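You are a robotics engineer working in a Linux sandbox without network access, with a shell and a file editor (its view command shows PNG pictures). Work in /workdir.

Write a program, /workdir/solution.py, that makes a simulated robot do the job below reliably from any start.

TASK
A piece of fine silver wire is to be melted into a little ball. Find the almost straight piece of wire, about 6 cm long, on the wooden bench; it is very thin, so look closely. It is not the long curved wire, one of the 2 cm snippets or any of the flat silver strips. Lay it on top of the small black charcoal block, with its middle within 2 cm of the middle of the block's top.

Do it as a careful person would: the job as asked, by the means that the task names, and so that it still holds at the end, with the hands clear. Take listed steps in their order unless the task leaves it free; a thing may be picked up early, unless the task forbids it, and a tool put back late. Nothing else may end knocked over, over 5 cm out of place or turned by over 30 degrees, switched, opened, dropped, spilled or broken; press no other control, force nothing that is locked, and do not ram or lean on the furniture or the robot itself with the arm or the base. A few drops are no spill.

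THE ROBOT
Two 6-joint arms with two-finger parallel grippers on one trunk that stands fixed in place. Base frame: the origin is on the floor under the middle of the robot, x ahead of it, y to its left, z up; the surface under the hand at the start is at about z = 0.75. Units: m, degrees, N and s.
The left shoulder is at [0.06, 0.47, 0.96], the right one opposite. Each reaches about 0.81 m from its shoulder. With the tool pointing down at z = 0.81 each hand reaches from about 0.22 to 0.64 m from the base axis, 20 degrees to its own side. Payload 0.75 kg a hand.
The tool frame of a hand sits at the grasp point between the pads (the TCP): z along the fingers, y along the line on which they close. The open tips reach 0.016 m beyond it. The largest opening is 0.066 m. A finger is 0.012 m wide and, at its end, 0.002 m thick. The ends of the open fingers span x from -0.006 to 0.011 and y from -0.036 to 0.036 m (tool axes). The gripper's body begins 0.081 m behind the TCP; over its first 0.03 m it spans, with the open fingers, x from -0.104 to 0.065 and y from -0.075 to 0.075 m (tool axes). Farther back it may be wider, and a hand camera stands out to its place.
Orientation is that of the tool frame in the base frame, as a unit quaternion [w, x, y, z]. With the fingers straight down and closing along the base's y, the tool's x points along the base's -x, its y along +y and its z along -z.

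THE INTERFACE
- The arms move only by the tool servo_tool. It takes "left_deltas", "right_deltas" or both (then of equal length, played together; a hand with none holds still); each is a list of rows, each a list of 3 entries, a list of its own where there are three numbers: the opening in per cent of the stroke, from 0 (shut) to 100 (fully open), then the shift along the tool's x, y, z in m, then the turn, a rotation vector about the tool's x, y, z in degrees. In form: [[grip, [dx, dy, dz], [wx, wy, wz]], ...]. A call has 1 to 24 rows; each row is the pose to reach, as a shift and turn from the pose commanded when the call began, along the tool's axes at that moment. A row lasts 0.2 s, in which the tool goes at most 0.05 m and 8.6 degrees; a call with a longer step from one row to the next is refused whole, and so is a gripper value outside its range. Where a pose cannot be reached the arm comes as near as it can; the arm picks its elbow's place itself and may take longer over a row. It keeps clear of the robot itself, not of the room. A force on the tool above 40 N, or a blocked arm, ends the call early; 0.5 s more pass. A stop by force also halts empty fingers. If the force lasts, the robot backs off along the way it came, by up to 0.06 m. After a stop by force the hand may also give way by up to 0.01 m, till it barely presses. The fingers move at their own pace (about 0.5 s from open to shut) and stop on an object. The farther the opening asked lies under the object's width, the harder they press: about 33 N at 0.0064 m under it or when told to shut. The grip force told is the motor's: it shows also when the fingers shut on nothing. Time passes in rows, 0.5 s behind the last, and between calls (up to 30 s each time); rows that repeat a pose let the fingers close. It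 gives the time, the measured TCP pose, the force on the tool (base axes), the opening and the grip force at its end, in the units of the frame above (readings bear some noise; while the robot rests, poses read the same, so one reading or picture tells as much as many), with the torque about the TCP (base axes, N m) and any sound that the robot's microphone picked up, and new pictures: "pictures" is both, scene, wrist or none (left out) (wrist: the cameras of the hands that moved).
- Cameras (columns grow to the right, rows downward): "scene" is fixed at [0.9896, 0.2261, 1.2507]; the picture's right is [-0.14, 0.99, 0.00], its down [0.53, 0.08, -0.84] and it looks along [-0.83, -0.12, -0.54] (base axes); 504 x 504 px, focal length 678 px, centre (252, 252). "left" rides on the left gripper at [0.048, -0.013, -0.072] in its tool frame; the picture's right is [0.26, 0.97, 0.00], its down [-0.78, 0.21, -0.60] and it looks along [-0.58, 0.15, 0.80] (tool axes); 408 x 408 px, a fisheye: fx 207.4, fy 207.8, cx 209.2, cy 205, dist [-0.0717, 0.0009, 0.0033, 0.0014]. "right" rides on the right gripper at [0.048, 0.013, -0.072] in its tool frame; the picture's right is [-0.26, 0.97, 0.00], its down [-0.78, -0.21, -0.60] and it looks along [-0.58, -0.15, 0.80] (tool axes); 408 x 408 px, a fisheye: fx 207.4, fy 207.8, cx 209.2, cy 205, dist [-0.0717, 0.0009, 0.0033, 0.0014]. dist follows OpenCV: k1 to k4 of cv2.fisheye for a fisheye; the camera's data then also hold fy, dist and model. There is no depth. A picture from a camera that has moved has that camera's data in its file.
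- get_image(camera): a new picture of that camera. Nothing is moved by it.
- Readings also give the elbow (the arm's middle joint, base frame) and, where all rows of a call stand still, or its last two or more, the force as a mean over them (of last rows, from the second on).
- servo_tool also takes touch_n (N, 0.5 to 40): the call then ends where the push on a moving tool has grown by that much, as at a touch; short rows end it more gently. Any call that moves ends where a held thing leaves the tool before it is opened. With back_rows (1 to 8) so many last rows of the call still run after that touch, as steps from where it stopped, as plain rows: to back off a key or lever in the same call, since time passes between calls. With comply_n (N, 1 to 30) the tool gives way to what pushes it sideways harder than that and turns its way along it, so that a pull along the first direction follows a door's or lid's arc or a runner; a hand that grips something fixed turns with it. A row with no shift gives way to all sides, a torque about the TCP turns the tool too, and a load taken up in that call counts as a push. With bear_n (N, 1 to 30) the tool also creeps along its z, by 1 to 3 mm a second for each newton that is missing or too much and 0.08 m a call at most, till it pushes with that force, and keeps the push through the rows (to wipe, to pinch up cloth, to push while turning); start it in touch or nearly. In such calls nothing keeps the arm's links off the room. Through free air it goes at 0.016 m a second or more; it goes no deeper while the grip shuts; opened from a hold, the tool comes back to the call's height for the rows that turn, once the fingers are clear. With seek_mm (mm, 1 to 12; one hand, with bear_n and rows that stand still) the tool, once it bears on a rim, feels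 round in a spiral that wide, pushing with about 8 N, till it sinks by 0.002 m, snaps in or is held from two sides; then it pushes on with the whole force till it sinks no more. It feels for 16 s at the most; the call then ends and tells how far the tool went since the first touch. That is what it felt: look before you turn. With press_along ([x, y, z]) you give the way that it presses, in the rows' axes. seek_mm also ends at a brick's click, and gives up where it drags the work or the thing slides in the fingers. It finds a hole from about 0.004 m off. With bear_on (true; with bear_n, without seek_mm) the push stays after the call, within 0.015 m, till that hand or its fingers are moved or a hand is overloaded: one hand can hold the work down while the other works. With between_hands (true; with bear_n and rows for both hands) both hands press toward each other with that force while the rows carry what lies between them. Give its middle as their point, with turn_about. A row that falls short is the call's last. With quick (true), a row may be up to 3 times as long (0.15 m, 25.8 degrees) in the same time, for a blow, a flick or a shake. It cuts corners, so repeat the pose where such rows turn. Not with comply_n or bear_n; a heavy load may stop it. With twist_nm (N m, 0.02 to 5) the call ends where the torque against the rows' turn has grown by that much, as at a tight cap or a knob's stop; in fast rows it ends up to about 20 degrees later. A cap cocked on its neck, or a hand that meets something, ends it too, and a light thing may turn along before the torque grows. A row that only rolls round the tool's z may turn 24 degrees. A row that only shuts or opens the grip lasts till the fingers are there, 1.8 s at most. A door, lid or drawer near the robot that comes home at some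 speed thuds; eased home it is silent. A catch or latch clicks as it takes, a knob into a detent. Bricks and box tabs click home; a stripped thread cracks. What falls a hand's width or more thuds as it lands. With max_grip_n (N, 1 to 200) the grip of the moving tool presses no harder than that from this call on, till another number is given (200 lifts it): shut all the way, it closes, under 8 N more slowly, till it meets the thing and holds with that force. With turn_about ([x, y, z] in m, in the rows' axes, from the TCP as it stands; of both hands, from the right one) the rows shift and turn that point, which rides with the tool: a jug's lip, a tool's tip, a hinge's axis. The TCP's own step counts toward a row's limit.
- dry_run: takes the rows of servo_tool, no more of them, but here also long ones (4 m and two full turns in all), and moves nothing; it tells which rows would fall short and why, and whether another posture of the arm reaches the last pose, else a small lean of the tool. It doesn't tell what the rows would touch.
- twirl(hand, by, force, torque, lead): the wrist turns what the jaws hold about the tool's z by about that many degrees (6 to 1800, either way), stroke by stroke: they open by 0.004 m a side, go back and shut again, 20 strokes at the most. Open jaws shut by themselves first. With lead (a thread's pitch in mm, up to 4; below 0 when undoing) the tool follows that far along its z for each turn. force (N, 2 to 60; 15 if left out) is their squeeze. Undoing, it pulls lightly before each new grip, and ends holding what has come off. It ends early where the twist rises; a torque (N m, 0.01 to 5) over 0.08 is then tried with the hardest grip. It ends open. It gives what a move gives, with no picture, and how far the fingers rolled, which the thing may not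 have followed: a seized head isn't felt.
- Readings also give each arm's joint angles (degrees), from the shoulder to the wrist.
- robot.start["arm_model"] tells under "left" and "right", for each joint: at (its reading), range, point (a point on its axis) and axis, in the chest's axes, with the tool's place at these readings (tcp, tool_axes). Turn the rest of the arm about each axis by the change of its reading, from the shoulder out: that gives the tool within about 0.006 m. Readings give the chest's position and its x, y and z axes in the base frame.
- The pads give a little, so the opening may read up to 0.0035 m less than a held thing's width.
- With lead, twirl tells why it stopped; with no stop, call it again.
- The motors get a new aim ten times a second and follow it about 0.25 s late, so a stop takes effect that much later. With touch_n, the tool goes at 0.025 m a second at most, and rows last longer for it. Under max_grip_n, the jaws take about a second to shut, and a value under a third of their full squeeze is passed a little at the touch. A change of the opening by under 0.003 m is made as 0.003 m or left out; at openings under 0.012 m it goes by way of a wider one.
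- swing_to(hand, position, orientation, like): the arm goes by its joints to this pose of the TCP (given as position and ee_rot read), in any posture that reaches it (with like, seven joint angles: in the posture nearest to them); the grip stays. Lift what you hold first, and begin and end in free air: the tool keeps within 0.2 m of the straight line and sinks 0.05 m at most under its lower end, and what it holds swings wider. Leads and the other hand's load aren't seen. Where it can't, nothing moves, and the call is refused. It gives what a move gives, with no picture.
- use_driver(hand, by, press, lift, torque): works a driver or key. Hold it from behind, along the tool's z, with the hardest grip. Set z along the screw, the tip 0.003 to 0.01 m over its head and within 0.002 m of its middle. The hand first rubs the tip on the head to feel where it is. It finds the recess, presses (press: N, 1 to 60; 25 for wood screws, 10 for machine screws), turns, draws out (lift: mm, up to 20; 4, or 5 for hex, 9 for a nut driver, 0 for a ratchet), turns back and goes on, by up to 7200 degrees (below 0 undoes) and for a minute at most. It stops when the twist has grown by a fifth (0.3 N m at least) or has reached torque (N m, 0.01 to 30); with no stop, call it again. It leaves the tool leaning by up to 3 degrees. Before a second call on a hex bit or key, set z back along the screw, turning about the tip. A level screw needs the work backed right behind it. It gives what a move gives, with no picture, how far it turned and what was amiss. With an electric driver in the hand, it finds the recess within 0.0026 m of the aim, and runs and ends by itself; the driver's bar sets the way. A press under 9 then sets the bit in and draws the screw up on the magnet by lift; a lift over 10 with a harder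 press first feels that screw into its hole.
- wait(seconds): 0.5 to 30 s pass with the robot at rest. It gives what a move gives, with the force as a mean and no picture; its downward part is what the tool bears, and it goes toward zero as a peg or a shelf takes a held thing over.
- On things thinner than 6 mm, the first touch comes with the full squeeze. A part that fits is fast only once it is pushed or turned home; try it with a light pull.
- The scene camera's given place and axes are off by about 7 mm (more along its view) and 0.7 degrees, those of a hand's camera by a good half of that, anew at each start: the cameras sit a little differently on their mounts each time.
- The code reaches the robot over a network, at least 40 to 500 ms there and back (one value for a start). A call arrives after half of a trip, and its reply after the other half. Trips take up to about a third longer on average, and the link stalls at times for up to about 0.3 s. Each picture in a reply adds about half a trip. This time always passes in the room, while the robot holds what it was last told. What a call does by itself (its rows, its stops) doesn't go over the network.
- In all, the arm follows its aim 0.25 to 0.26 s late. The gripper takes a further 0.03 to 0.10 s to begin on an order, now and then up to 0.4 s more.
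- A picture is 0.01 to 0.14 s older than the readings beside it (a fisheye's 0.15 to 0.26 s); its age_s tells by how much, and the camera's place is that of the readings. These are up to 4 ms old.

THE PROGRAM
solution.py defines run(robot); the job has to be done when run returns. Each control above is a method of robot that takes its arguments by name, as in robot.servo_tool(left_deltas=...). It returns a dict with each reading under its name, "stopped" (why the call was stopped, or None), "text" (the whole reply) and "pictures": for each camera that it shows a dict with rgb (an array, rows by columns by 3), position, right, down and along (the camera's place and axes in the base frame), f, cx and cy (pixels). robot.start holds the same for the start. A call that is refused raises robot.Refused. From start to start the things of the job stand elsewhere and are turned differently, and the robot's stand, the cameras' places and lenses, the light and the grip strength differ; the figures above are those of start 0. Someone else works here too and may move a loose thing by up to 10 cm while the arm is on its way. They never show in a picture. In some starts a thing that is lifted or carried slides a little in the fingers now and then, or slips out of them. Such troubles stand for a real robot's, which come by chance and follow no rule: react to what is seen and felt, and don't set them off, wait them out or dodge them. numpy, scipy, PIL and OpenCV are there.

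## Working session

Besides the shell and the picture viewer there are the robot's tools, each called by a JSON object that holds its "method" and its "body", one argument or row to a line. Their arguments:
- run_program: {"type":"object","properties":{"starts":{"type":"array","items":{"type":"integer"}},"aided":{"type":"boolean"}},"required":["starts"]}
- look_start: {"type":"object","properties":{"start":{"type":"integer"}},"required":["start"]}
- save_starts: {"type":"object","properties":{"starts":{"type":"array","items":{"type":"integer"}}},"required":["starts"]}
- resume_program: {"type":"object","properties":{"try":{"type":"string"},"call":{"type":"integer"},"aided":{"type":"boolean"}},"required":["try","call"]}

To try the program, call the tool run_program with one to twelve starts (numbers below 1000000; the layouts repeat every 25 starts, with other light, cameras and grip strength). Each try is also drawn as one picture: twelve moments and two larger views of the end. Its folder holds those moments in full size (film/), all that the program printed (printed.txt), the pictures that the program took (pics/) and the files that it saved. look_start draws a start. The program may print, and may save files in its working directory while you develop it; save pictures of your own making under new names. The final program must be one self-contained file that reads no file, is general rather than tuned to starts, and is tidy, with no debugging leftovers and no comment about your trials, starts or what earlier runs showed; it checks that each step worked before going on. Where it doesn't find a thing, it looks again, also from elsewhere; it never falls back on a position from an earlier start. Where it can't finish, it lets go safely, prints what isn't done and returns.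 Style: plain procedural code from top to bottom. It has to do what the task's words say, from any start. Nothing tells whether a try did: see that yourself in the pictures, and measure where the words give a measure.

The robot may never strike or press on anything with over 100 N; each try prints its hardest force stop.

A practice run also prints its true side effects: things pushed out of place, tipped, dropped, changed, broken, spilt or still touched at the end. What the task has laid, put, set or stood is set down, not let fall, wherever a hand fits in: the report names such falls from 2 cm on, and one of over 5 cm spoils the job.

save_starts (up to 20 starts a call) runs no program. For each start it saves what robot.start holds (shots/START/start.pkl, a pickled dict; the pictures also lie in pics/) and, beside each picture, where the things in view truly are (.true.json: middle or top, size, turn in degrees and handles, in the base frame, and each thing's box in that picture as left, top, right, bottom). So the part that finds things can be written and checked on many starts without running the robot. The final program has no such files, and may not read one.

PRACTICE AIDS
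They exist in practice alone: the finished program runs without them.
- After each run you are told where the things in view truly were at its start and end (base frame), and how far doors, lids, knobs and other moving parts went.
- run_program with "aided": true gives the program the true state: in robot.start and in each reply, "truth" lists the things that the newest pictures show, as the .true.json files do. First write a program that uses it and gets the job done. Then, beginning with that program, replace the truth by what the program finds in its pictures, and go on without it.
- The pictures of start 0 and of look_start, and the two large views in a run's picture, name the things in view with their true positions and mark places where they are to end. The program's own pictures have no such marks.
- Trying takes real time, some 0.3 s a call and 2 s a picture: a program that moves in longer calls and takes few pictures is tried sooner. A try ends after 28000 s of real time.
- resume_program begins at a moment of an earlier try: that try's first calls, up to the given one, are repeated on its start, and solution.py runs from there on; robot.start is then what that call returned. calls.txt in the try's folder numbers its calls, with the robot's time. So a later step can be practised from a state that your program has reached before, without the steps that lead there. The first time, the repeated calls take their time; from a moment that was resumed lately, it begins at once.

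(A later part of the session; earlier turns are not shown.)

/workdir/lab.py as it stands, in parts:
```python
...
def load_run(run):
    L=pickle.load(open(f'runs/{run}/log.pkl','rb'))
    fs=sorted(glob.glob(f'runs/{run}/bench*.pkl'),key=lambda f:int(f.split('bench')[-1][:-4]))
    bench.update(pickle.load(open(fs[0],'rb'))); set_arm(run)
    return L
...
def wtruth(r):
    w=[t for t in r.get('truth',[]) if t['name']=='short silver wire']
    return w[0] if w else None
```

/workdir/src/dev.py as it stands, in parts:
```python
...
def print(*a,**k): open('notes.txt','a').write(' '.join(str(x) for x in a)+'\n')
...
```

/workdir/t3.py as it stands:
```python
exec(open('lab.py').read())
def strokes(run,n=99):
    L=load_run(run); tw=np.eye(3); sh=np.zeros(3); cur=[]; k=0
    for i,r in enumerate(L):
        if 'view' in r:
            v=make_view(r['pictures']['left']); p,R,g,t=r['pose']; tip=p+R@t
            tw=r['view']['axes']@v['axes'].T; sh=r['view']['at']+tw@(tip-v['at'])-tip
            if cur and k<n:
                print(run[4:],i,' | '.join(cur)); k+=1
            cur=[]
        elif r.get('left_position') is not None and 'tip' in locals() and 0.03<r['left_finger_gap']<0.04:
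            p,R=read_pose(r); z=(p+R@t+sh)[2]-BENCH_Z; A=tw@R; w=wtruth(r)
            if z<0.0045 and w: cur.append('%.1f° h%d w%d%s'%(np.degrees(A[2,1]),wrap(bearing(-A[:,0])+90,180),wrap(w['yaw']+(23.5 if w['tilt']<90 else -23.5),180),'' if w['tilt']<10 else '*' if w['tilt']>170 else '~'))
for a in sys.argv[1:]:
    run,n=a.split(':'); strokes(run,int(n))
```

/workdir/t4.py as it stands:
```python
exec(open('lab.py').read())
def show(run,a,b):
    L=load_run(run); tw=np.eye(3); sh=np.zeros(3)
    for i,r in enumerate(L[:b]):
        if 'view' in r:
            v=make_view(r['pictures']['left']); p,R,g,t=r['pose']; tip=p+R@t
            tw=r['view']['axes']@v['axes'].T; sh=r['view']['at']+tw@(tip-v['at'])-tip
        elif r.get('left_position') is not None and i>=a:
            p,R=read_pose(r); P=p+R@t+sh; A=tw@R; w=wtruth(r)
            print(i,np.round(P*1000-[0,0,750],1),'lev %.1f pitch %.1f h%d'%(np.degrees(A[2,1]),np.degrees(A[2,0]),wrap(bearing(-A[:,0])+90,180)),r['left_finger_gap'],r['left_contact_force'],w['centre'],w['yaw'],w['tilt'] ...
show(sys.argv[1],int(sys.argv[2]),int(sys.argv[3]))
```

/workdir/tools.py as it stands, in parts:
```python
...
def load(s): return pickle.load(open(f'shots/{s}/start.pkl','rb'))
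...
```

{"method": "run_program", "body": {
  "starts": [32,1,2,28],
  "aided": true
}}

```text
start 32: the program ran to its end; ended at 470 s after 272 calls; force stops 0; side effects: wire short on the floor; wire short was dropped, not set down; picture: runs/044_start32/film.png
truly, at the start (base frame, m): charcoal block middle [0.495, 0.158, 0.76], turned 25.0 degrees; soldering block middle [0.409, 0.556, 0.786], turned -69.0 degrees; long silver offcut middle [0.38, 0.331, 0.75], turned -90.0 degrees; third hand jaw middle [0.58, 0.439, 0.826], turned to -0.0 degrees (shut 0.0, open 10.0); brass tweezers arm middle [0.439, 0.327, 0.755], turned to -0.0 degrees (shut 0.0, open 4.0); soldering board middle [0.451, 0.565, 0.771], turned -90.0 degrees; brass tweezers middle [0.44, 0.321, 0.755], turned 46.0 degrees; silver bezel strip middle [0.328, 0.304, 0.751], turned -90.0 degrees; third hand arm middle [0.59, 0.401, 0.818], turned to 0.0 degrees (shut -25.0, open 50.0); first silver bezel strip bend middle [0.336, 0.286, 0.75], turned to 0.0 degrees (shut 0.0, open 80.0); wire rack middle [0.443, 0.576, 0.757], turned -90.0 degrees; second silver bezel strip bend middle [0.345, 0.27, 0.75], turned to 0.0 degrees (shut 0.0, open 80.0); soldering pick middle [0.434, 0.277, 0.754], turned 43.0 degrees; clear pot middle [0.332, 0.643, 0.789], turned -90.0 degrees; third silver bezel strip bend middle [0.352, 0.254, 0.751], turned to 0.0 degrees (shut 0.0, open 80.0); third hand swivel middle [0.61, 0.371, 0.818], turned to 0.0 degrees (shut -80.0, open 80.0)
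truly, at the end (base frame, m): charcoal block middle [0.495, 0.158, 0.76], turned 25.0 degrees; fourth silver bezel strip bend middle [0.358, 0.241, 0.752], turned to 0.0 degrees (shut 0.0, open 80.0); third silver bezel strip bend middle [0.352, 0.254, 0.751], turned to 0.0 degrees (shut 0.0, open 80.0); long silver wire middle [0.403, 0.196, 0.75], turned -90.0 degrees; second silver bezel strip bend middle [0.345, 0.27, 0.75], turned to 0.0 degrees (shut 0.0, open 80.0); first long silver wire bend middle [0.418, 0.164, 0.75], turned to -0.0 degrees (shut 0.0, open 80.0); first silver bezel strip bend middle [0.336, 0.286, 0.75], turned to 0.0 degrees (shut 0.0, open 80.0); second long silver wire bend middle [0.415, 0.129, 0.75], turned to -0.0 degrees (shut 0.0, open 80.0); soldering pick middle [0.434, 0.277, 0.754], turned 43.0 degrees; silver bezel strip middle [0.328, 0.304, 0.751], turned -90.0 degrees; thin silver offcut middle [0.447, 0.186, 0.75], turned -90.0 degrees; third long silver wire bend middle [0.394, 0.1, 0.75], turned to -0.0 degrees (shut 0.0, open 80.0); silver star plate middle [0.47, 0.215, 0.75], turned -90.0 degrees; silver star plate middle [0.464, 0.243, 0.75], turned -90.0 degrees; long silver offcut middle [0.38, 0.331, 0.75], turned -90.0 degrees; short silver offcut middle [0.394, 0.328, 0.75], turned -90.0 degrees
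truly, parts that move: third hand jaw turns from 0 (shut) to 10 (open) degrees: -0 at the start, -0 to -0 on the way, -0 at the end; brass tweezers arm turns from 0 (shut) to 4 (open) degrees: -0 at the start, -0 to -0 on the way, -0 at the end; third hand arm turns from -25 (shut) to 50 (open) degrees: 0 at the start, 0 to 0 on the way, 0 at the end; first silver bezel strip bend turns from 0 (shut) to 80 (open) degrees: 0 at the start, 0 to 0 on the way, 0 at the end; second silver bezel strip bend turns from 0 (shut) to 80 (open) degrees: 0 at the start, 0 to 0 on the way, 0 at the end; third silver bezel strip bend turns from 0 (shut) to 80 (open) degrees: 0 at the start, 0 to 0 on the way, 0 at the end; third hand swivel turns from -80 (shut) to 80 (open) degrees: 0 at the start, 0 to 0 on the way, 0 at the end; torch igniter button slides from 0 (shut) to 5 (open) mm: -0 at the start, -0 to -0 on the way, -0 at the end

start 1: the program ran to its end; ended at 452 s after 274 calls; force stops 0; side effects: none; picture: runs/044_start1/film.png
truly, at the start (base frame, m): charcoal block middle [0.568, 0.169, 0.76], turned 11.0 degrees; torch igniter button middle [0.585, -0.075, 0.897], slid to -0.0 (shut 0.0, open 0.005); torch gas knob middle [0.585, -0.1, 0.875], turned to 0.0 degrees (shut 0.0, open 120.0); butane blowtorch middle [0.585, -0.059, 0.821], turned -90.0 degrees; long silver offcut middle [0.38, 0.231, 0.75], turned -90.0 degrees; short silver offcut middle [0.394, 0.228, 0.75], turned -90.0 degrees; brass tweezers arm middle [0.439, 0.227, 0.755], turned to -0.0 degrees (shut 0.0, open 4.0); silver bezel strip middle [0.328, 0.204, 0.751], turned -90.0 degrees; brass tweezers middle [0.44, 0.221, 0.755], turned 46.0 degrees; narrow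 silver ring middle [0.515, -0.18, 0.756], turned -90.0 degrees; soldering block middle [0.409, 0.456, 0.786], turned -69.0 degrees; first silver bezel strip bend middle [0.336, 0.186, 0.75], turned to 0.0 degrees (shut 0.0, open 80.0); third hand jaw middle [0.58, 0.339, 0.826], turned to -0.0 degrees (shut 0.0, open 10.0); fourth silver bezel strip bend middle [0.358, 0.141, 0.752], turned to 0.0 degrees (shut 0.0, open 80.0); second silver bezel strip bend middle [0.345, 0.17, 0.75], turned to 0.0 degrees (shut 0.0, open 80.0); soldering pick middle [0.434, 0.177, 0.754], turned 43.0 degrees
truly, at the end (base frame, m): short silver wire middle [0.317, 0.012, 0.75], turned -84.0 degrees; charcoal block middle [0.568, 0.169, 0.76], turned 11.0 degrees; third long silver wire bend middle [0.394, 0.0, 0.75], turned to -0.0 degrees (shut 0.0, open 80.0); second silver bezel strip bend middle [0.345, 0.17, 0.75], turned to 0.0 degrees (shut 0.0, open 80.0); first silver bezel strip bend middle [0.336, 0.186, 0.75], turned to 0.0 degrees (shut 0.0, open 80.0); soldering pick middle [0.434, 0.177, 0.754], turned 43.0 degrees; silver star plate middle [0.47, 0.115, 0.75], turned -90.0 degrees; silver bezel strip middle [0.328, 0.204, 0.751], turned -90.0 degrees; silver star plate middle [0.464, 0.143, 0.75], turned -90.0 degrees; brass tweezers middle [0.44, 0.221, 0.755], turned 46.0 degrees; long silver offcut middle [0.38, 0.231, 0.75], turned -90.0 degrees; short silver offcut middle [0.394, 0.228, 0.75], turned -90.0 degrees; silver star plate middle [0.487, 0.176, 0.75], turned -90.0 degrees; brass tweezers arm middle [0.439, 0.227, 0.755], turned to -0.0 degrees (shut 0.0, open 4.0); narrow silver ring middle [0.515, -0.18, 0.756], turned -90.0 degrees; butane blowtorch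 middle [0.585, -0.059, 0.821], turned -90.0 degrees
truly, parts that move: torch igniter button slides from 0 (shut) to 5 (open) mm: -0 at the start, -0 to -0 on the way, -0 at the end; torch gas knob turns from 0 (shut) to 120 (open) degrees: 0 at the start, 0 to 0 on the way, 0 at the end; brass tweezers arm turns from 0 (shut) to 4 (open) degrees: -0 at the start, -0 to -0 on the way, -0 at the end; first silver bezel strip bend turns from 0 (shut) to 80 (open) degrees: 0 at the start, 0 to 0 on the way, 0 at the end; third hand jaw turns from 0 (shut) to 10 (open) degrees: -0 at the start, -0 to -0 on the way, -0 at the end; fourth silver bezel strip bend turns from 0 (shut) to 80 (open) degrees: 0 at the start, 0 to 0 on the way, 0 at the end; second silver bezel strip bend turns from 0 (shut) to 80 (open) degrees: 0 at the start, 0 to 0 on the way, 0 at the end; third hand arm turns from -25 (shut) to 50 (open) degrees: 0 at the start, 0 to 0 on the way, 0 at the end

start 2: the program ran to its end; ended at 516 s after 280 calls; force stops 0; side effects: none; picture: runs/044_start2/film.png
truly, at the start (base frame, m): short silver wire middle [0.354, 0.12, 0.75], turned -90.0 degrees; charcoal block middle [0.488, 0.017, 0.76], turned -32.0 degrees; third hand jaw middle [0.58, 0.339, 0.826], turned to -0.0 degrees (shut 0.0, open 10.0); third hand arm middle [0.59, 0.301, 0.818], turned to 0.0 degrees (shut -25.0, open 50.0); third hand swivel middle [0.61, 0.271, 0.818], turned to 0.0 degrees (shut -80.0, open 80.0); brass tweezers arm middle [0.439, 0.227, 0.755], turned to -0.0 degrees (shut 0.0, open 4.0); brass tweezers middle [0.44, 0.221, 0.755], turned 46.0 degrees; soldering block middle [0.409, 0.456, 0.786], turned -69.0 degrees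; short silver offcut middle [0.394, 0.228, 0.75], turned -90.0 degrees; long silver offcut middle [0.38, 0.231, 0.75], turned -90.0 degrees; soldering board middle [0.451, 0.465, 0.771], turned -90.0 degrees; third hand stand middle [0.611, 0.272, 0.781], turned -90.0 degrees; silver star plate middle [0.487, 0.176, 0.75], turned -90.0 degrees; torch igniter button middle [0.585, -0.075, 0.897], slid to -0.0 (shut 0.0, open 0.005); soldering pick middle [0.434, 0.177, 0.754], turned 43.0 degrees; wire rack middle [0.443, 0.476, 0.757], turned -90.0 degrees
truly, at the end (base frame, m): short silver wire middle [0.311, 0.109, 0.75], turned -59.0 degrees; charcoal block middle [0.488, 0.017, 0.76], turned -32.0 degrees; fourth silver bezel strip bend middle [0.358, 0.141, 0.752], turned to 0.0 degrees (shut 0.0, open 80.0); third silver bezel strip bend middle [0.352, 0.154, 0.751], turned to 0.0 degrees (shut 0.0, open 80.0); second silver bezel strip bend middle [0.345, 0.17, 0.75], turned to 0.0 degrees (shut 0.0, open 80.0); first silver bezel strip bend middle [0.336, 0.186, 0.75], turned to 0.0 degrees (shut 0.0, open 80.0); silver bezel strip middle [0.328, 0.204, 0.751], turned -90.0 degrees; soldering pick middle [0.434, 0.177, 0.754], turned 43.0 degrees; second long silver wire bend middle [0.415, 0.029, 0.75], turned to -0.0 degrees (shut 0.0, open 80.0); thin silver offcut middle [0.447, 0.086, 0.75], turned -90.0 degrees; third long silver wire bend middle [0.394, 0.0, 0.75], turned to -0.0 degrees (shut 0.0, open 80.0); long silver offcut middle [0.38, 0.231, 0.75], turned -90.0 degrees; short silver offcut middle [0.394, 0.228, 0.75], turned -90.0 degrees; brass tweezers middle [0.44, 0.221, 0.755], turned 46.0 degrees; silver star plate middle [0.464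, 0.143, 0.75], turned -90.0 degrees; silver star plate middle [0.47, 0.115, 0.75], turned -90.0 degrees
truly, parts that move: third hand jaw turns from 0 (shut) to 10 (open) degrees: -0 at the start, -0 to -0 on the way, -0 at the end; third hand arm turns from -25 (shut) to 50 (open) degrees: 0 at the start, 0 to 0 on the way, 0 at the end; third hand swivel turns from -80 (shut) to 80 (open) degrees: 0 at the start, 0 to 0 on the way, 0 at the end; brass tweezers arm turns from 0 (shut) to 4 (open) degrees: -0 at the start, -0 to -0 on the way, -0 at the end; torch igniter button slides from 0 (shut) to 5 (open) mm: -0 at the start, -0 to -0 on the way, -0 at the end; second long silver wire bend turns from 0 (shut) to 80 (open) degrees: -0 at the start, -0 to -0 on the way, -0 at the end; first long silver wire bend turns from 0 (shut) to 80 (open) degrees: -0 at the start, -0 to -0 on the way, -0 at the end; third long silver wire bend turns from 0 (shut) to 80 (open) degrees: -0 at the start, -0 to -0 on the way, -0 at the end

start 28: the program ran to its end; ended at 434 s after 276 calls; force stops 0; side effects: none; picture: runs/044_start28/film.png
truly, at the start (base frame, m): short silver wire middle [0.345, -0.005, 0.75], turned -90.0 degrees; charcoal block middle [0.613, 0.098, 0.76], turned 179.0 degrees; torch gas knob middle [0.585, -0.1, 0.875], turned to 0.0 degrees (shut 0.0, open 120.0); torch igniter button middle [0.585, -0.075, 0.897], slid to -0.0 (shut 0.0, open 0.005); narrow silver ring middle [0.515, -0.18, 0.756], turned -90.0 degrees; blackened silver ring middle [0.51, -0.212, 0.757], turned -90.0 degrees; steel bench block middle [0.35, -0.3, 0.76], turned -86.0 degrees; butane blowtorch middle [0.585, -0.059, 0.821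], turned -90.0 degrees; soldering pick middle [0.434, 0.177, 0.754], turned 43.0 degrees; wide silver ring middle [0.56, -0.18, 0.76], turned -90.0 degrees; second silver bezel strip bend middle [0.345, 0.17, 0.75], turned to 0.0 degrees (shut 0.0, open 80.0); third silver bezel strip bend middle [0.352, 0.154, 0.751], turned to 0.0 degrees (shut 0.0, open 80.0); first silver bezel strip bend middle [0.336, 0.186, 0.75], turned to 0.0 degrees (shut 0.0, open 80.0); fourth silver bezel strip bend middle [0.358, 0.141, 0.752], turned to 0.0 degrees (shut 0.0, open 80.0); brass tweezers middle [0.44, 0.221, 0.755], turned 46.0 degrees; silver bezel strip middle [0.328, 0.204, 0.751], turned -90.0 degrees
truly, at the end (base frame, m): short silver wire middle [0.314, -0.014, 0.75], turned -47.0 degrees; charcoal block middle [0.613, 0.098, 0.76], turned 179.0 degrees; fourth silver bezel strip bend middle [0.358, 0.141, 0.752], turned to 0.0 degrees (shut 0.0, open 80.0); thin silver offcut middle [0.447, 0.086, 0.75], turned -90.0 degrees; third silver bezel strip bend middle [0.352, 0.154, 0.751], turned to 0.0 degrees (shut 0.0, open 80.0); second silver bezel strip bend middle [0.345, 0.17, 0.75], turned to 0.0 degrees (shut 0.0, open 80.0); first silver bezel strip bend middle [0.336, 0.186, 0.75], turned to 0.0 degrees (shut 0.0, open 80.0); silver star plate middle [0.47, 0.115, 0.75], turned -90.0 degrees; soldering pick middle [0.434, 0.177, 0.754], turned 43.0 degrees; silver star plate middle [0.464, 0.143, 0.75], turned -90.0 degrees; silver bezel strip middle [0.328, 0.204, 0.751], turned -90.0 degrees; silver wire snippet middle [0.503, -0.136, 0.75], turned 24.0 degrees; brass tweezers middle [0.44, 0.221, 0.755], turned 46.0 degrees; long silver offcut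 middle [0.38, 0.231, 0.75], turned -90.0 degrees; short silver offcut middle [0.394, 0.228, 0.75], turned -90.0 degrees; narrow silver ring middle [0.515, -0.18, 0.756], turned -90.0 degrees
truly, parts that move: torch gas knob turns from 0 (shut) to 120 (open) degrees: 0 at the start, 0 to 0 on the way, 0 at the end; torch igniter button slides from 0 (shut) to 5 (open) mm: -0 at the start, -0 to -0 on the way, -0 at the end; second silver bezel strip bend turns from 0 (shut) to 80 (open) degrees: 0 at the start, 0 to 0 on the way, 0 at the end; third silver bezel strip bend turns from 0 (shut) to 80 (open) degrees: 0 at the start, 0 to 0 on the way, 0 at the end; first silver bezel strip bend turns from 0 (shut) to 80 (open) degrees: 0 at the start, 0 to 0 on the way, 0 at the end; fourth silver bezel strip bend turns from 0 (shut) to 80 (open) degrees: 0 at the start, 0 to 0 on the way, 0 at the end; brass tweezers arm turns from 0 (shut) to 4 (open) degrees: -0 at the start, -0 to -0 on the way, -0 at the end; third hand jaw turns from 0 (shut) to 10 (open) degrees: -0 at the start, -0 to -0 on the way, -0 at the end
```

```bash
cd /workdir; for s in 32 1 2 28; do echo "== $s"; grep -E "tips|STOP|survey" runs/044_start$s/notes.txt; for g in 52 64 74 lost; do grep "^GX $g" runs/044_start$s/notes.txt | cut -c4- | tr '\n' '|'; echo; done; grep -m2 stroke runs/044_start$s/notes.txt; done
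```

```text
== 32
tips [ 4.2  0.8 13.8] 0.3
survey 8 block [491, 154, 750] 20 0.56 torch [574, 28, 750] edge 244
survey 8 block [491, 155, 750] 25 0.52 torch [576, 29, 750] edge 244
52 30 0.27  10|52 30 0.10  6|52 -30 -0.47 flip 9|52 -30 0.17  10|
64 30 0.68  4|64 30 0.13  9|64 -30 0.30  4|64 -30 0.23  11|
74 -30 0.77  2|74 30 0.62  5|74 -30 0.13  6|74 30 -1.10  1934|
lost|
stroke grip 52 tool 24 lean 0 r 0.389 land True [-2, 0, 2] to [317, 190] -37 n 4
stroke grip 64 tool 31 lean 0 r 0.388 land True [3, -1, 2] to [312, 189] -29 n 4
== 1
tips [ 6.2 -3.9 11.2] 0.3
survey 8 block [563, 167, 750] 0 0.75 torch [577, -73, 750] edge 245
52 30 0.98  2|52 -30 0.99  2|52 30 0.74  4|52 30 0.67  4|52 -30 1.00  4|52 30 0.63  4|
64 -30 0.83  3|64 30 0.71  4|64 30 0.81  2|64 -30 0.92  1|64 30 0.74  4|64 30 0.79  2|
74 30 0.92  4|74 -30 1.00  5|74 -30 0.93  2|74 30 0.88  3|74 -30 0.99  3|74 -30 0.98  4|

stroke grip 52 tool 22 lean 0 r 0.518 land True [0, -2, 1] to [307, 12] -38 n 4
stroke grip 64 tool 51 lean 1 r 0.530 land True [3, -1, 1] to [307, 12] -69 n 4
== 2
tips [ 1.1  1.1 21.5] 0.0
survey 8 block [492, 24, 750] -35 0.76 torch [587, -63, 750] edge 255
52 30 0.89  1|52 -30 0.92  1|52 -30 0.98  1|52 30 0.91  2|52 -30 0.87  1|52 30 0.98  3|
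64 -30 0.96  3|64 30 0.77  3|64 30 0.91  3|64 -30 0.89  1|64 30 0.92  3|64 -30 0.87  3|
74 30 0.93  3|74 30 0.96  2|74 -30 0.97  0|74 30 0.32  0|74 -30 0.99  2|74 30 0.79  3|

stroke grip 52 tool 24 lean 0 r 0.448 land True [-1, 0, 0] to [344, 122] -36 n 4
stroke grip 64 tool 50 lean 0 r 0.443 land True [3, 0, 0] to [331, 121] -70 n 4
== 28
tips [ 1.5 -1.4 13.7] 1.4
survey 8 block [617, 96, 750] 0 0.61 torch [585, -73, 750] edge 250
52 30 0.94  1|52 -30 0.97  0|52 30 0.93  1|52 30 0.90  1|52 -30 0.89  2|52 30 0.98  1|
64 -30 0.99  2|64 30 0.91  2|64 30 0.99  2|64 -30 0.98  1|64 30 0.87  2|64 -30 0.96  2|
74 30 0.93  1|74 -30 0.97  2|74 -30 0.99  2|74 30 0.92  1|74 -30 0.89  1|74 30 0.78  3|

stroke grip 52 tool 24 lean 0 r 0.556 land True [0, 0, 1] to [329, -10] -36 n 4
stroke grip 64 tool 52 lean 0 r 0.554 land True [2, -3, 1] to [315, -15] -68 n 4
```

```bash
cd /workdir; sed -i "s/    bench.update(pickle.load(open(fs\[0\],'rb'))); set_arm(run)/    bench.update(pickle.load(open(fs[0],'rb')) if fs else {}); set_arm(run)/" lab.py; sed -i "s/w\['centre'\],w\['yaw'\],w\['tilt'\])/w and (w['centre'],w['yaw'],w['tilt']))/" t4.py; grep -B3 -A2 "GX 74 30 -1.10" runs/044_start32/notes.txt | cut -c1-140; python3 t3.py 044_start32:12 | cut -c1-220; python3 - <<'E'
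exec(open('/workdir/lab.py').read())
L=load_run('044_start32')
print([i for i,r in enumerate(L) if wtruth(r) and wtruth(r)['centre'][2]>0.7][-3:])
E
```

```text
GX 64 -30 0.23  11
  look [297, 184] -48 -1 score 0.82 miss [-1, -11] 22 truth ([299, 185, 750], -23.0, 180)
stroke grip 74 tool 42 lean 0 r 0.378 land True [1, 1, 1] to [306, 186] -18 n 4
GX 74 30 -1.10  1934
  look [288, 200] -29 -1 score 0.08 miss [-22, 7] -11 truth ([-714, -1453, 0], 124.0, 180)
  look2 [273, 197] -20 -1 score 0.04 miss [-35, -1] -2 truth ([-714, -1453, 0], 124.0, 180)
start32 104 -0.7° h-65 w-66 | 0.1° h-66 w-66 | 0.3° h-66 w-66 | 0.5° h-58 w-63 | 0.5° h-52 w-62 | 0.2° h-43 w-58 | -0.3° h-36 w-58 | 0.1° h-36 w-58
start32 152 -1.0° h-61 w-61 | -0.4° h-61 w-61 | 0.1° h-61 w-61 | 0.2° h-55 w-61 | 0.3° h-47 w-60 | 0.2° h-39 w-59 | 0.2° h-32 w-58 | 0.4° h-32 w-58
start32 194 -0.2° h-35 w-35 | -0.7° h-35 w-35 | -0.6° h-35 w-35 | 0.7° h-42 w-36 | 0.5° h-50 w-35 | 0.5° h-57 w-21* | 0.6° h-65 w-21* | 0.9° h-65 w-21*
start32 244 -0.8° h-34 w-34* | -0.1° h-35 w-34* | -0.3° h-34 w-34* | 0.2° h-35 w-34* | 0.5° h-35 w-34* | 0.3° h-42 w-35* | 0.2° h-49 w-37* | 0.2° h-58 w-38* | 0.2° h-64 w-39* | 0.4° h-64 w-39*
[260, 261, 262]
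```

```bash
cd /workdir; python3 t4.py 044_start32 256 268; python3 t4.py 044_start32 233 243; python3 - <<'E'
import pickle,json
for run in ('044_start32','044_start28','044_start1','044_start2','042_start7'):
    L=pickle.load(open(f'/workdir/runs/{run}/log.pkl','rb')); print(run,[k for k in L[0] if k not in ('pictures','text','truth','arm_model')][:0], max(r.get('left_finger_force') or 0 for r in L))
E
```

```text
257 [299.6 178.7   4.7] lev -1.0 pitch -0.1 h-48 0.049 [3.9, -2.9, 5.6] ([0.299, 0.185, 0.75], -23.0, 180)
258 [296.5 179.7   8. ] lev -0.5 pitch 0.1 h-47 0.049 [8.9, -10.1, -8.7] ([0.299, 0.185, 0.75], -23.0, 180)
259 [297.8 180.3   3.8] lev -0.8 pitch -0.1 h-47 0.049 [2.8, -3.8, 6.6] ([0.299, 0.185, 0.75], -23.0, 180)
260 [297.4 181.3   1.6] lev -0.5 pitch -0.2 h-47 0.0488 [-4.8, 3.1, 12.9] ([0.299, 0.185, 0.75], -23.0, 179)
261 [296.8 182.2   1.5] lev -0.2 pitch -0.2 h-47 0.0488 [-4.2, 2.0, 9.4] ([0.298, 0.186, 0.75], -23.0, 179)
262 [299.1 184.4   0.7] lev -0.0 pitch -0.3 h-41 0.0486 [-8.5, 0.9, 11.4] ([0.298, 0.185, 0.75], -19.0, 180)
263 [297.9 183.1   1. ] lev 0.4 pitch -0.2 h-34 0.0484 [-10.5, -0.2, 10.7] ([-0.492, -1.251, 0.342], 136.0, 110)
264 [302.8 184.5   1.1] lev 0.2 pitch -0.4 h-26 0.0484 [-8.8, 2.0, 2.1] ([-0.714, -1.453, 0.0], 124.0, 180)
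265 [307.2 185.3   1. ] lev 0.3 pitch -0.6 h-17 0.0481 [-12.4, 3.8, 10.7] ([-0.714, -1.453, 0.0], 124.0, 180)
266 [307.  185.3   1. ] lev 0.3 pitch -0.6 h-17 0.0489 [4.8, -6.3, 7.9] ([-0.714, -1.453, 0.0], 124.0, 180)
267 [310.3 182.7  13.1] lev -0.9 pitch -0.1 h-18 0.049 [8.3, -11.3, -7.1] ([-0.714, -1.453, 0.0], 124.0, 180)
233 [302.4 184.5   8.1] lev -0.7 pitch 0.2 h-34 0.034 [2.7, -0.9, -8.3] ([0.304, 0.188, 0.75], -11.0, 180)
234 [300.5 186.5   1.7] lev 0.2 pitch -0.2 h-35 0.034 [-8.5, 9.8, 16.3] ([0.304, 0.188, 0.75], -11.0, 180)
235 [300.2 186.6   1.9] lev 0.5 pitch -0.1 h-35 0.0342 [-4.4, 6.2, 9.9] ([0.304, 0.188, 0.75], -11.0, 179)
236 [302.2 187.8   1.8] lev 0.3 pitch -0.1 h-42 0.0338 [-2.9, 3.5, 13.1] ([0.304, 0.188, 0.75], -12.0, 179)
237 [301.4 186.8   1.7] lev 0.2 pitch 0.3 h-49 0.0339 [-5.2, 11.3, 12.4] ([0.302, 0.186, 0.75], -14.0, 179)
238 [303.7 187.3   1.8] lev 0.2 pitch 0.5 h-58 0.0336 [-10.8, 11.7, 11.1] ([0.302, 0.186, 0.75], -15.0, 179)
239 [305.2 185.5   1.7] lev 0.2 pitch 0.5 h-64 0.0334 [-9.3, 13.8, 11.2] ([0.301, 0.184, 0.75], -16.0, 180)
240 [304.8 185.6   1.9] lev 0.4 pitch 0.5 h-64 0.0343 [-2.9, 5.1, 4.9] ([0.301, 0.184, 0.75], -16.0, 179)
241 [307.4 181.2  13.9] lev -1.1 pitch 0.2 h-64 0.034 [5.1, -5.7, -7.8] ([0.3, 0.184, 0.75], -16.0, 180)
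242 [307.  181.7  32.7] lev -0.9 pitch 0.3 h-64 0.042 [-1.4, 2.0, -10.1] ([0.3, 0.184, 0.75], -16.0, 180)
044_start32 [] 2.0
044_start28 [] 1.9
044_start1 [] 2.3
044_start2 [] 1.7
042_start7 [] 26.1
```

```bash
cd /workdir; ls *.py *.md *.txt 2>/dev/null | tr '\n' ' '; echo; grep -il -E "sweep|plough|broom|side.?push" runs/*/solution.py *.py 2>/dev/null | head; for d in $(ls runs | cut -c1-3 | uniq | head -40); do r=$(ls -d runs/${d}_* | head -1); echo "$d $(ls -d runs/${d}_* | wc -l) $(head -c 110 $r/notes.txt 2>/dev/null | tr '\n' ' ')$(head -c 80 $r/printed.txt | tr '\n' ' ')"; done
```

```text
agg.py cases.py evalset.py exp1.py exp10.py exp11.py exp12.py exp13.py exp14.py exp15.py exp16.py exp17.py exp18.py exp19.py exp2.py exp20.py exp21.py exp22.py exp23.py exp24.py exp25.py exp26.py exp27.py exp28.py exp3.py exp4.py exp5.py exp6.py exp7.py exp8.py exp9.py exp_common.py exp_h.py exp_j.py exp_k.py lab.py mkset.py showset.py solution.py t1.py t2.py t3.py t4.py t_arm.py t_life.py t_probe.py t_scan.py t_scan2.py t_scan3.py t_scan4.py t_scan5.py t_tips.py tools.py vis.py 
002 1 go right [ 0.3  -0.35  1.05] err mm [ 2.4  0.5 -1.4] deg [ 0.5  0.3 -0.1] [10.8,
003 1 go [ 0.3  -0.35  1.05] err [ 0.4  0.6 -1.8] deg [ 0.3  0.1 -0.1] [10.5, 7.3, 4.9
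004 2 (array([ 0.01127152, -0.00340121,  0.01412298]), np.float64(1.1399436345592449),
005 1 (array([ 0.01156195, -0.00330903,  0.01300057]), np.float64(0.9653295203420384),
006 1 (array([ 0.01176233, -0.00336947,  0.01312813]), np.float64(0.9527935319659662),
007 1 look survey 357 388 shift [ 2.4 -1.7 -4.8] twist [-0.7  0.7  1.2] tip [0.4202 0.
008 1 Traceback (most recent call last):   File "<frozen runpy>", line 203, in _run_mo
009 1 from (0.012, 0.1) to 3 (0.0021, 0.1) (0.0021, 0.0) from (0.012, 0.0) to 2 (0.002
010 1 look survey 330 345 shift [10.7 10.2  2.1] twist [ 0.7  2.4 -0.1] tip [0.4251 0.
011 1 [0.3347, 0.1689, 0.8432] 25.6 [([0.312, 0.199, 0.75], -40.0, 180, [0.75, 0.751])
012 1 look survey 332 346 shift [10.7 10.1  2.1] twist [ 0.7  2.4 -0.1] tip [0.426  0.
013 1 look survey 335 347 shift [10.7 10.   2. ] twist [ 0.7  2.4 -0.1] tip [0.4263 0.
014 2  8 6.1 0.0/11.6/1.3 0.0/ 6.6/1.7 0.0/ 6.8/1.5 0.0/ 6.5/1.8 0.0/ 5.7/2.2 0.0/ 6.4
015 2 look survey 360 392 shift [ 2.4 -1.8 -4.7] twist [-0.7  0.7  1.2] tip [0.4201 0.
016 2 look survey 414 441 shift [-6.5  1.8  1.8] twist [-0.9  0.4  0.4] tip [0.4135 0.
017 2 look survey 416 443 shift [-6.5  1.8  1.8] twist [-0.9  0.4  0.4] tip [0.4112 0.
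018 2 look survey 414 448 shift [-6.4  1.9  1.9] twist [-0.9  0.4  0.4] tip [0.413  0.
019 12 
020 9 
021 8 look survey 309 345 shift [-11.4  -5.7   9.4] twist [ 1.4 -7.8 -4.2] tip [0.41  0.043 0.939] STOPPED stopped i
022 2 look survey 357 384 shift [ 2.5 -1.7 -4.7] twist [-0.7  0.7  1.2] tip [0.4242 0.0543 0.9372] edge [ 0.24798497
023 1 
024 2 look survey 360 391 shift [ 2.5 -1.6 -4.4] twist [-0.6  0.7  1.2] tip [0.424  0.0548 0.9373] edge [ 0.24798497
025 2 look survey 307 347 shift [-11.8  -6.1   9.9] twist [ 1.4 -7.7 -4.2] tip [0.413  0.0386 0.9411] edge [ 0.24163
026 1 tips (array([ 0.01109445, -0.00345978,  0.01533647]), np.float64(0.4889207030242
027 3 look survey 397 451 shift [-7.1  1.2  1.1] twist [-0.9  0.2  0.3] tip [0.4106 0.0551 0.9328] STOPPED stopped i
028 3 look survey 340 391 shift [  7.6 -27.    4.3] twist [ 0.5 -7.7 -4. ] tip [0.4272 0.0267 0.9339] 
029 2 model vs read [ 0.06 -0.12  0.11 -0.02 -0.06  0.01] AT [ 40.16  20.21 100.04  -0.03  59.78 -25.88] [-0.17 -0.3
030 3 look survey 351 386 shift [ 2.5 -1.5 -4.6] twist [-0.7  0.7  1.2] tip [0.4247 0.0539 0.9354] settle 1 [ 2.7 -0
031 1 look survey 333 345 shift [10.7  9.9  1.9] twist [ 0.7  2.4 -0.1] tip [0.432  0.0597 0.9303] 0 dt 1.60 age 0.1
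032 3 look survey 345 391 shift [ 2.4 -1.5 -4.5] twist [-0.7  0.6  1.2] tip [0.4252 0.0538 0.9356] settle 1 [ 1.2 -0
033 3 look survey 353 392 shift [ 2.5 -1.5 -4.5] twist [-0.7  0.7  1.2] tip [0.4248 0.0534 0.9352] settle 1 [ 1.9 -0
034 2 look survey 355 390 shift [ 2.4 -1.6 -4.7] twist [-0.7  0.7  1.2] tip [0.4253 0.0546 0.9351] settle 2 [ 1.1  2Traceback (most recent call last):   File "<frozen runpy>", line 203, in _run_mo
035 4 look survey 412 443 shift [-6.3  1.9  1.9] twist [-0.9  0.4  0.4] tip [0.4157 0.0502 0.9361] settle 1 [ 0.   1
036 2 look survey 407 437 shift [-6.5  1.8  1.8] twist [-0.9  0.4  0.4] tip [0.4161 0.0492 0.9359] settle 1 [0.7 0.5
037 2 hd -66 lean 0 land [0, 2, 0]  L 31 off-axis -25 turn -20: -3,1/0.1/t2 -2,2/0.2/t1 -1,0/-0.1/t0 lift [0, 0] up 
038 4 hd -66 lean 20 land [1, -1, 1]  L 33 off-axis -60 turn 0: 0,2/-0.2/t180 3,5/-0.2/t180 0,1/-0.4/t180 lift [0, 0
039 2 r 0.555-0.595 hd -66 lean 0 land [1, -2, 2]  L 42 off-axis -10 turn 0: -1,1/-0.4/t3/F28 -2,1/-0.5/t4/F30 -1,0/
040 12 tips [ 6.6 -3.3 13. ] 1.0 reg (333, 376) [-3, -6, -1] [-2.6  0.7  3.1] reg (181, 199) [-3, -6, -2] [-2.3  0.5 
041 1 tips [10.2  0.7  7.2] 1.7 survey 8 block [615, 102, 750] 0 0.51 torch [582, -69, 750] edge 248 guesses 0.87[34Not done: the short wire was not found on the bench 
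```

```bash
cd /workdir; ls; cat build.sh; wc -l src/*.py; cat src/head.py src/cam.py
```

```text
agg.py
build.sh
cases.py
evalres.npy
evalset.py
exp1.py
exp10.py
exp11.py
exp12.py
exp13.py
exp14.py
exp15.py
exp16.py
exp17.py
exp18.py
exp19.py
exp2.py
exp20.py
exp21.py
exp22.py
exp23.py
exp24.py
exp25.py
exp26.py
exp27.py
exp28.py
exp3.py
exp4.py
exp5.py
exp6.py
exp7.py
exp8.py
exp9.py
exp_common.py
exp_h.py
exp_j.py
exp_k.py
lab.py
mkset.py
pics
runs
set1.pkl
shots
show.sh
showset.py
solution.py
src
start0
t.png
t1.py
t2.py
t3.py
t4.py
t_arm.py
t_life.py
t_probe.py
t_scan.py
t_scan2.py
t_scan3.py
t_scan4.py
t_scan5.py
t_tips.py
tmp
tools.py
vis.py
cd /workdir
if [ "$1" = final ]; then cat src/head.py src/cam.py src/find.py src/arm.py src/plan.py src/job.py | grep -v '# dev$' > solution.py
else cat src/head.py src/cam.py src/find.py src/arm.py src/plan.py src/job.py src/tail.py > solution.py; fi
python3 -c "import solution"
  204 src/arm.py
  160 src/cam.py
   61 src/dev.py
   33 src/exp_grip.py
   20 src/exp_span.py
  207 src/find.py
   57 src/head.py
  389 src/job.py
  118 src/plan.py
   26 src/tail.py
 1275 total
"""Lays the short silver wire on the charcoal block.

The wire is too thin to be pinched off the bench. The left hand therefore slides it under its fingertips, round
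the other things, until one end stands out over the bench's near edge, takes it by that end and lays it on the block.
"""
import cv2
import numpy as np
from scipy import ndimage, sparse
from scipy.optimize import least_squares
from scipy.sparse.csgraph import dijkstra
from scipy.spatial.transform import Rotation

BENCH_Z = 0.75
WIRE_LENGTH, WIRE_BOW = 0.058, 0.0024
BLOCK = np.array([0.07, 0.034, 0.02])
UP = np.array([0.0, 0.0, 1.0])


class Stuck(Exception):
    """The job cannot go on."""


# ---------------------------------------------------------------- geometry

def turn(vector):
    return Rotation.from_rotvec(vector).as_matrix()


def rotation(matrix):
    return Rotation.from_matrix(matrix).as_rotvec()


def unit(heading):
    return np.array([np.cos(np.radians(heading)), np.sin(np.radians(heading)), 0.0])


def bearing(vector):
    return np.degrees(np.arctan2(vector[1], vector[0]))


def wrap(angle, period=360):
    return (angle + period / 2) % period - period / 2


def level(point, z=BENCH_Z):
    return np.array([point[0], point[1], z])


def blur(image, sigma):
    return cv2.GaussianBlur(image, (0, 0), sigma)


def disc(radius):
    return cv2.getStructuringElement(cv2.MORPH_ELLIPSE, (2 * radius + 1, 2 * radius + 1))


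MAP = np.dstack(np.meshgrid(np.arange(200, 750) / 1000, np.arange(-250, 420) / 1000, [BENCH_Z], indexing='ij'))


# ---------------------------------------------------------------- cameras

def make_view(picture):
    """A picture with its camera, its log colours (brightness, red-blue, green) and the pixels that show wood."""
    axes = Rotation.from_matrix(np.array([picture['right'], picture['down'], picture['along']], float).T).as_matrix()
    view = dict(rgb=np.asarray(picture['rgb']), at=np.array(picture['position'], float), axes=axes,
                f=np.array([picture['f'], picture.get('fy', picture['f'])]),
                c=np.array([picture['cx'], picture['cy']]) - 0.5,
                dist=np.array(picture['dist']) if picture.get('model') == 'fisheye' else None)
    view['told'] = view['at']
    logs = np.log(blur(view['rgb'].astype(np.float32), 0.8) + 4)
    view['colour'] = np.dstack([logs.mean(2), logs[..., 0] - logs[..., 2], logs[..., 1] - logs[..., ::2].mean(2)])
    places = MAP[70:380:4, 170:490:4]
    off_centre = np.linalg.norm(project(view, places) - view['c'], axis=2)
    middle = sample(view, view['colour'], places)[off_centre < max(view['c'][1] - 5, np.percentile(off_centre, 1))]
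    view['colour'] -= np.median(middle[middle[:, 0] > np.percentile(middle[:, 0], 90) - 0.7], 0)
    view['light'] = np.log(view['rgb'].astype(np.float32).mean(2) + 6)
    view['plain'] = (np.abs(view['colour']) < [0.9, 0.3, 0.1]).all(2).astype(np.float32)
    view['clear'] = np.pad(np.ones(np.array(logs.shape[:2]) - 4, np.float32), 2)
    view['wood'] = (np.abs(view['colour']) < [0.5, 0.3, 0.08]).all(2).astype(np.float32)
    return view


def project(view, points):
    local = (points - view['at']) @ view['axes']
    radius = np.hypot(local[..., 0], local[..., 1]) + 1e-9
    angle = np.arctan2(radius, local[..., 2])
    if view['dist'] is None:
        spread = np.tan(np.minimum(angle, 1.4))
    else:
        spread = angle * np.polyval(np.r_[view['dist'][::-1], 1], np.minimum(angle, 1.6) ** 2)
    return local[..., :2] * (spread / radius)[..., None] * view['f'] + view['c']


def sample(view, image, points, mode=cv2.INTER_LINEAR):
    pixels = project(view, points).astype(np.float32)
    return cv2.remap(image, pixels[..., 0], pixels[..., 1], mode)


def pixel_size(view, points):
    """How much of the bench one pixel covers there."""
    offset = points - view['at']
    return (offset ** 2).sum(-1) / np.abs(offset[..., 2]) / view['f'][0]


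def wood_grain(view):
    """The wood's grain as seen from above, and where the view shows it."""
    seen = sample(view, cv2.erode(view['wood'], disc(2)), MAP) > 0.99
    seen = (seen & (pixel_size(view, MAP) < 0.0035)).astype(np.float32)
    light = sample(view, view['colour'][..., 0], MAP)

    def smooth(image, sigma):
        return blur(image * seen, sigma) / (blur(seen, sigma) + 1e-4)

    grain = smooth(light, 1) - smooth(light, 5)
    return np.clip(grain / np.sqrt(smooth(grain ** 2, 8) + 1e-5), -2, 2) * seen, seen


def match_grain(view, reference, reach):
    """Patches of the view's grain: where they seem to be, where the reference has them, and how sharply."""
    grain, seen = wood_grain(view)
    half = 24 if reach > 8 else 16
    wide, matches = half + reach, []
    for i in range(wide, grain.shape[0] - wide, 16):
        for j in range(wide, grain.shape[1] - wide, 16):
            box = np.s_[i - half:i + half + 1, j - half:j + half + 1]
            if seen[box].mean() < 0.6 or reference[1][box].mean() < 0.5:
                continue
            fit = cv2.matchTemplate(reference[0][i - wide:i + wide + 1, j - wide:j + wide + 1], grain[box], cv2.TM_CCORR)
            fit /= np.sqrt((grain[box] ** 2).sum() * grain[box].size * 0.8)
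            a, b = np.unravel_index(fit.argmax(), fit.shape)
            if fit[a, b] < 0.3 or min(a, b) == 0 or max(a, b) == 2 * reach:
                continue
            before, after = np.array([fit[a - 1, b], fit[a, b - 1]]), np.array([fit[a + 1, b], fit[a, b + 1]])
            peak = 2 * fit[a, b] - before - after + 1e-6
            shift = np.array([a, b]) - reach + (after - before) / 2 / peak
            matches.append(np.r_[MAP[i, j], MAP[i, j, :2] + shift / 1000, np.sqrt(peak) * fit[a, b]])
    return np.array(matches)


def register(view, reference, reaches):
    """Corrects the camera's pose till its picture of the grain fits the reference; None if it does not fit."""
    view, at, axes, change = dict(view), view['at'], view['axes'], np.zeros(6)
    for reach in reaches:
        matches = match_grain(view, reference, reach)
        if len(matches) < 8:
            return None
        local = (matches[:, :3] - view['at']) @ view['axes']
        weight = matches[:, 5:] / np.median(matches[:, 5:])

        def misses(x):
            rays, eye = local @ (turn(x[3:]) @ axes).T, at + x[:3]
            return eye[:2] + rays[:, :2] * ((BENCH_Z - eye[2]) / rays[:, 2:]) - matches[:, 3:5]

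        for scale in (reach * 0.0004, reach * 0.0002, max(reach * 0.0001, 0.0005)):
            change = least_squares(lambda x: np.r_[(misses(x) * weight).ravel() / scale, x[:3] / 0.015, x[3:] / 0.08],
                                   change, loss='cauchy', x_scale=[0.01] * 3 + [0.05] * 3).x
        view['at'], view['axes'] = at + change[:3], turn(change[3:]) @ axes
    agree = np.linalg.norm(misses(change), axis=1) < 0.0015
    view['agree'] = (int(agree.sum()), len(agree))  # dev
    return view if agree.sum() >= 8 and agree.mean() > 0.5 else None


def true_up(scene, views):
    """Corrects the scene camera's tilt, which distorts the map, by fitting it together with the hand's views."""
    grain = wood_grain(scene)
    matches = [match_grain(view, grain, 4) for view in views]

    def moved(view, change):
        return dict(view, at=view['at'] + change[:3], axes=turn(change[3:]) @ view['axes'])

    def seems(points, view, change):
        rays, eye = (points - view['at']) @ turn(change[3:]).T, view['at'] + change[:3]
        return eye[:2] + rays[:, :2] * ((BENCH_Z - eye[2]) / rays[:, 2:])

    def misses(x):
        first, *changes = x.reshape(-1, 6)
        parts = [first[:3] / 0.006, first[3:] / 0.01]
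        for view, match, change in zip(views, matches, changes):
            miss = seems(match[:, :3], view, change) - seems(np.c_[match[:, 3:5], match[:, 2]], scene, first)
            scale = 0.0005 * (1 + change[2] / (view['at'][2] - BENCH_Z))
            parts += [(miss * match[:, 5:]).ravel() / np.median(match[:, 5]) / scale, (view['at'] + change[:3] - view['told']) / 0.02]
        return np.concatenate(parts)

    fit = least_squares(misses, np.zeros(6 * len(views) + 6), loss='soft_l1', x_scale=0.01).x.reshape(-1, 6)
    return [moved(view, change) for view, change in zip([scene] + views, fit)]


def find_fingertips(view):
    """The middle between the open fingers' ends, from their corners in a view that is given in tool axes."""
    light = view['rgb'].astype(np.float32).mean(2)
    places, corners = np.array([[0, -0.033, 0], [0, 0.033, 0]]), []
    for place, edges in zip(places, ((171, 93), (116, 30.5))):
        guess = project(view, place + [0.009, 0, 0.015])
        spots = np.dstack(np.meshgrid(*[np.arange(-22, 22.1, 0.5) + middle for middle in guess]))

        def shade(offset):
            return cv2.remap(light, (spots + offset[:2]).astype(np.float32), None, cv2.INTER_LINEAR)

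        score = 1
        for edge, outward in zip(edges, (90, -90)):
            along, across = unit(edge), unit(edge + outward)
            score *= np.maximum(sum(shade(along * t + across) - shade(along * t - across) for t in range(2, 14)), 0)
        corners.append(spots[np.unravel_index(score.argmax(), score.shape)])
    fit = least_squares(lambda x: (project(view, places + x) - corners).ravel(), [0.009, 0, 0.015], x_scale=0.001)
    return fit.x - [0.005, 0, 0], np.abs(fit.fun).max()


def clear_of_fingers(view, tip, axes, gap):
    """The pixels of a hand camera's picture that show neither its fingers nor its black rim."""
    clear = np.zeros(view['rgb'].shape[:2], np.float32)
    cv2.circle(clear, tuple(view['c'].round().astype(int).tolist()), 209, 1, -1)
    for side, edges in ((-1, (163 + gap * 190, 135, 91 + gap * 200)), (1, (98 - gap * 150, 60, 28 - gap * 60))):
        corner = project(view, tip + axes @ [0.005, side * gap / 2, 0]) + [-2 * side, -5]
        wedge = [corner] + [corner + 900 * unit(edge)[:2] for edge in edges]
        cv2.fillPoly(clear, [np.round(wedge).astype(np.int32)], 0)
    clear[:2] = clear[-2:] = clear[:, :2] = clear[:, -2:] = 0
    return clear
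```

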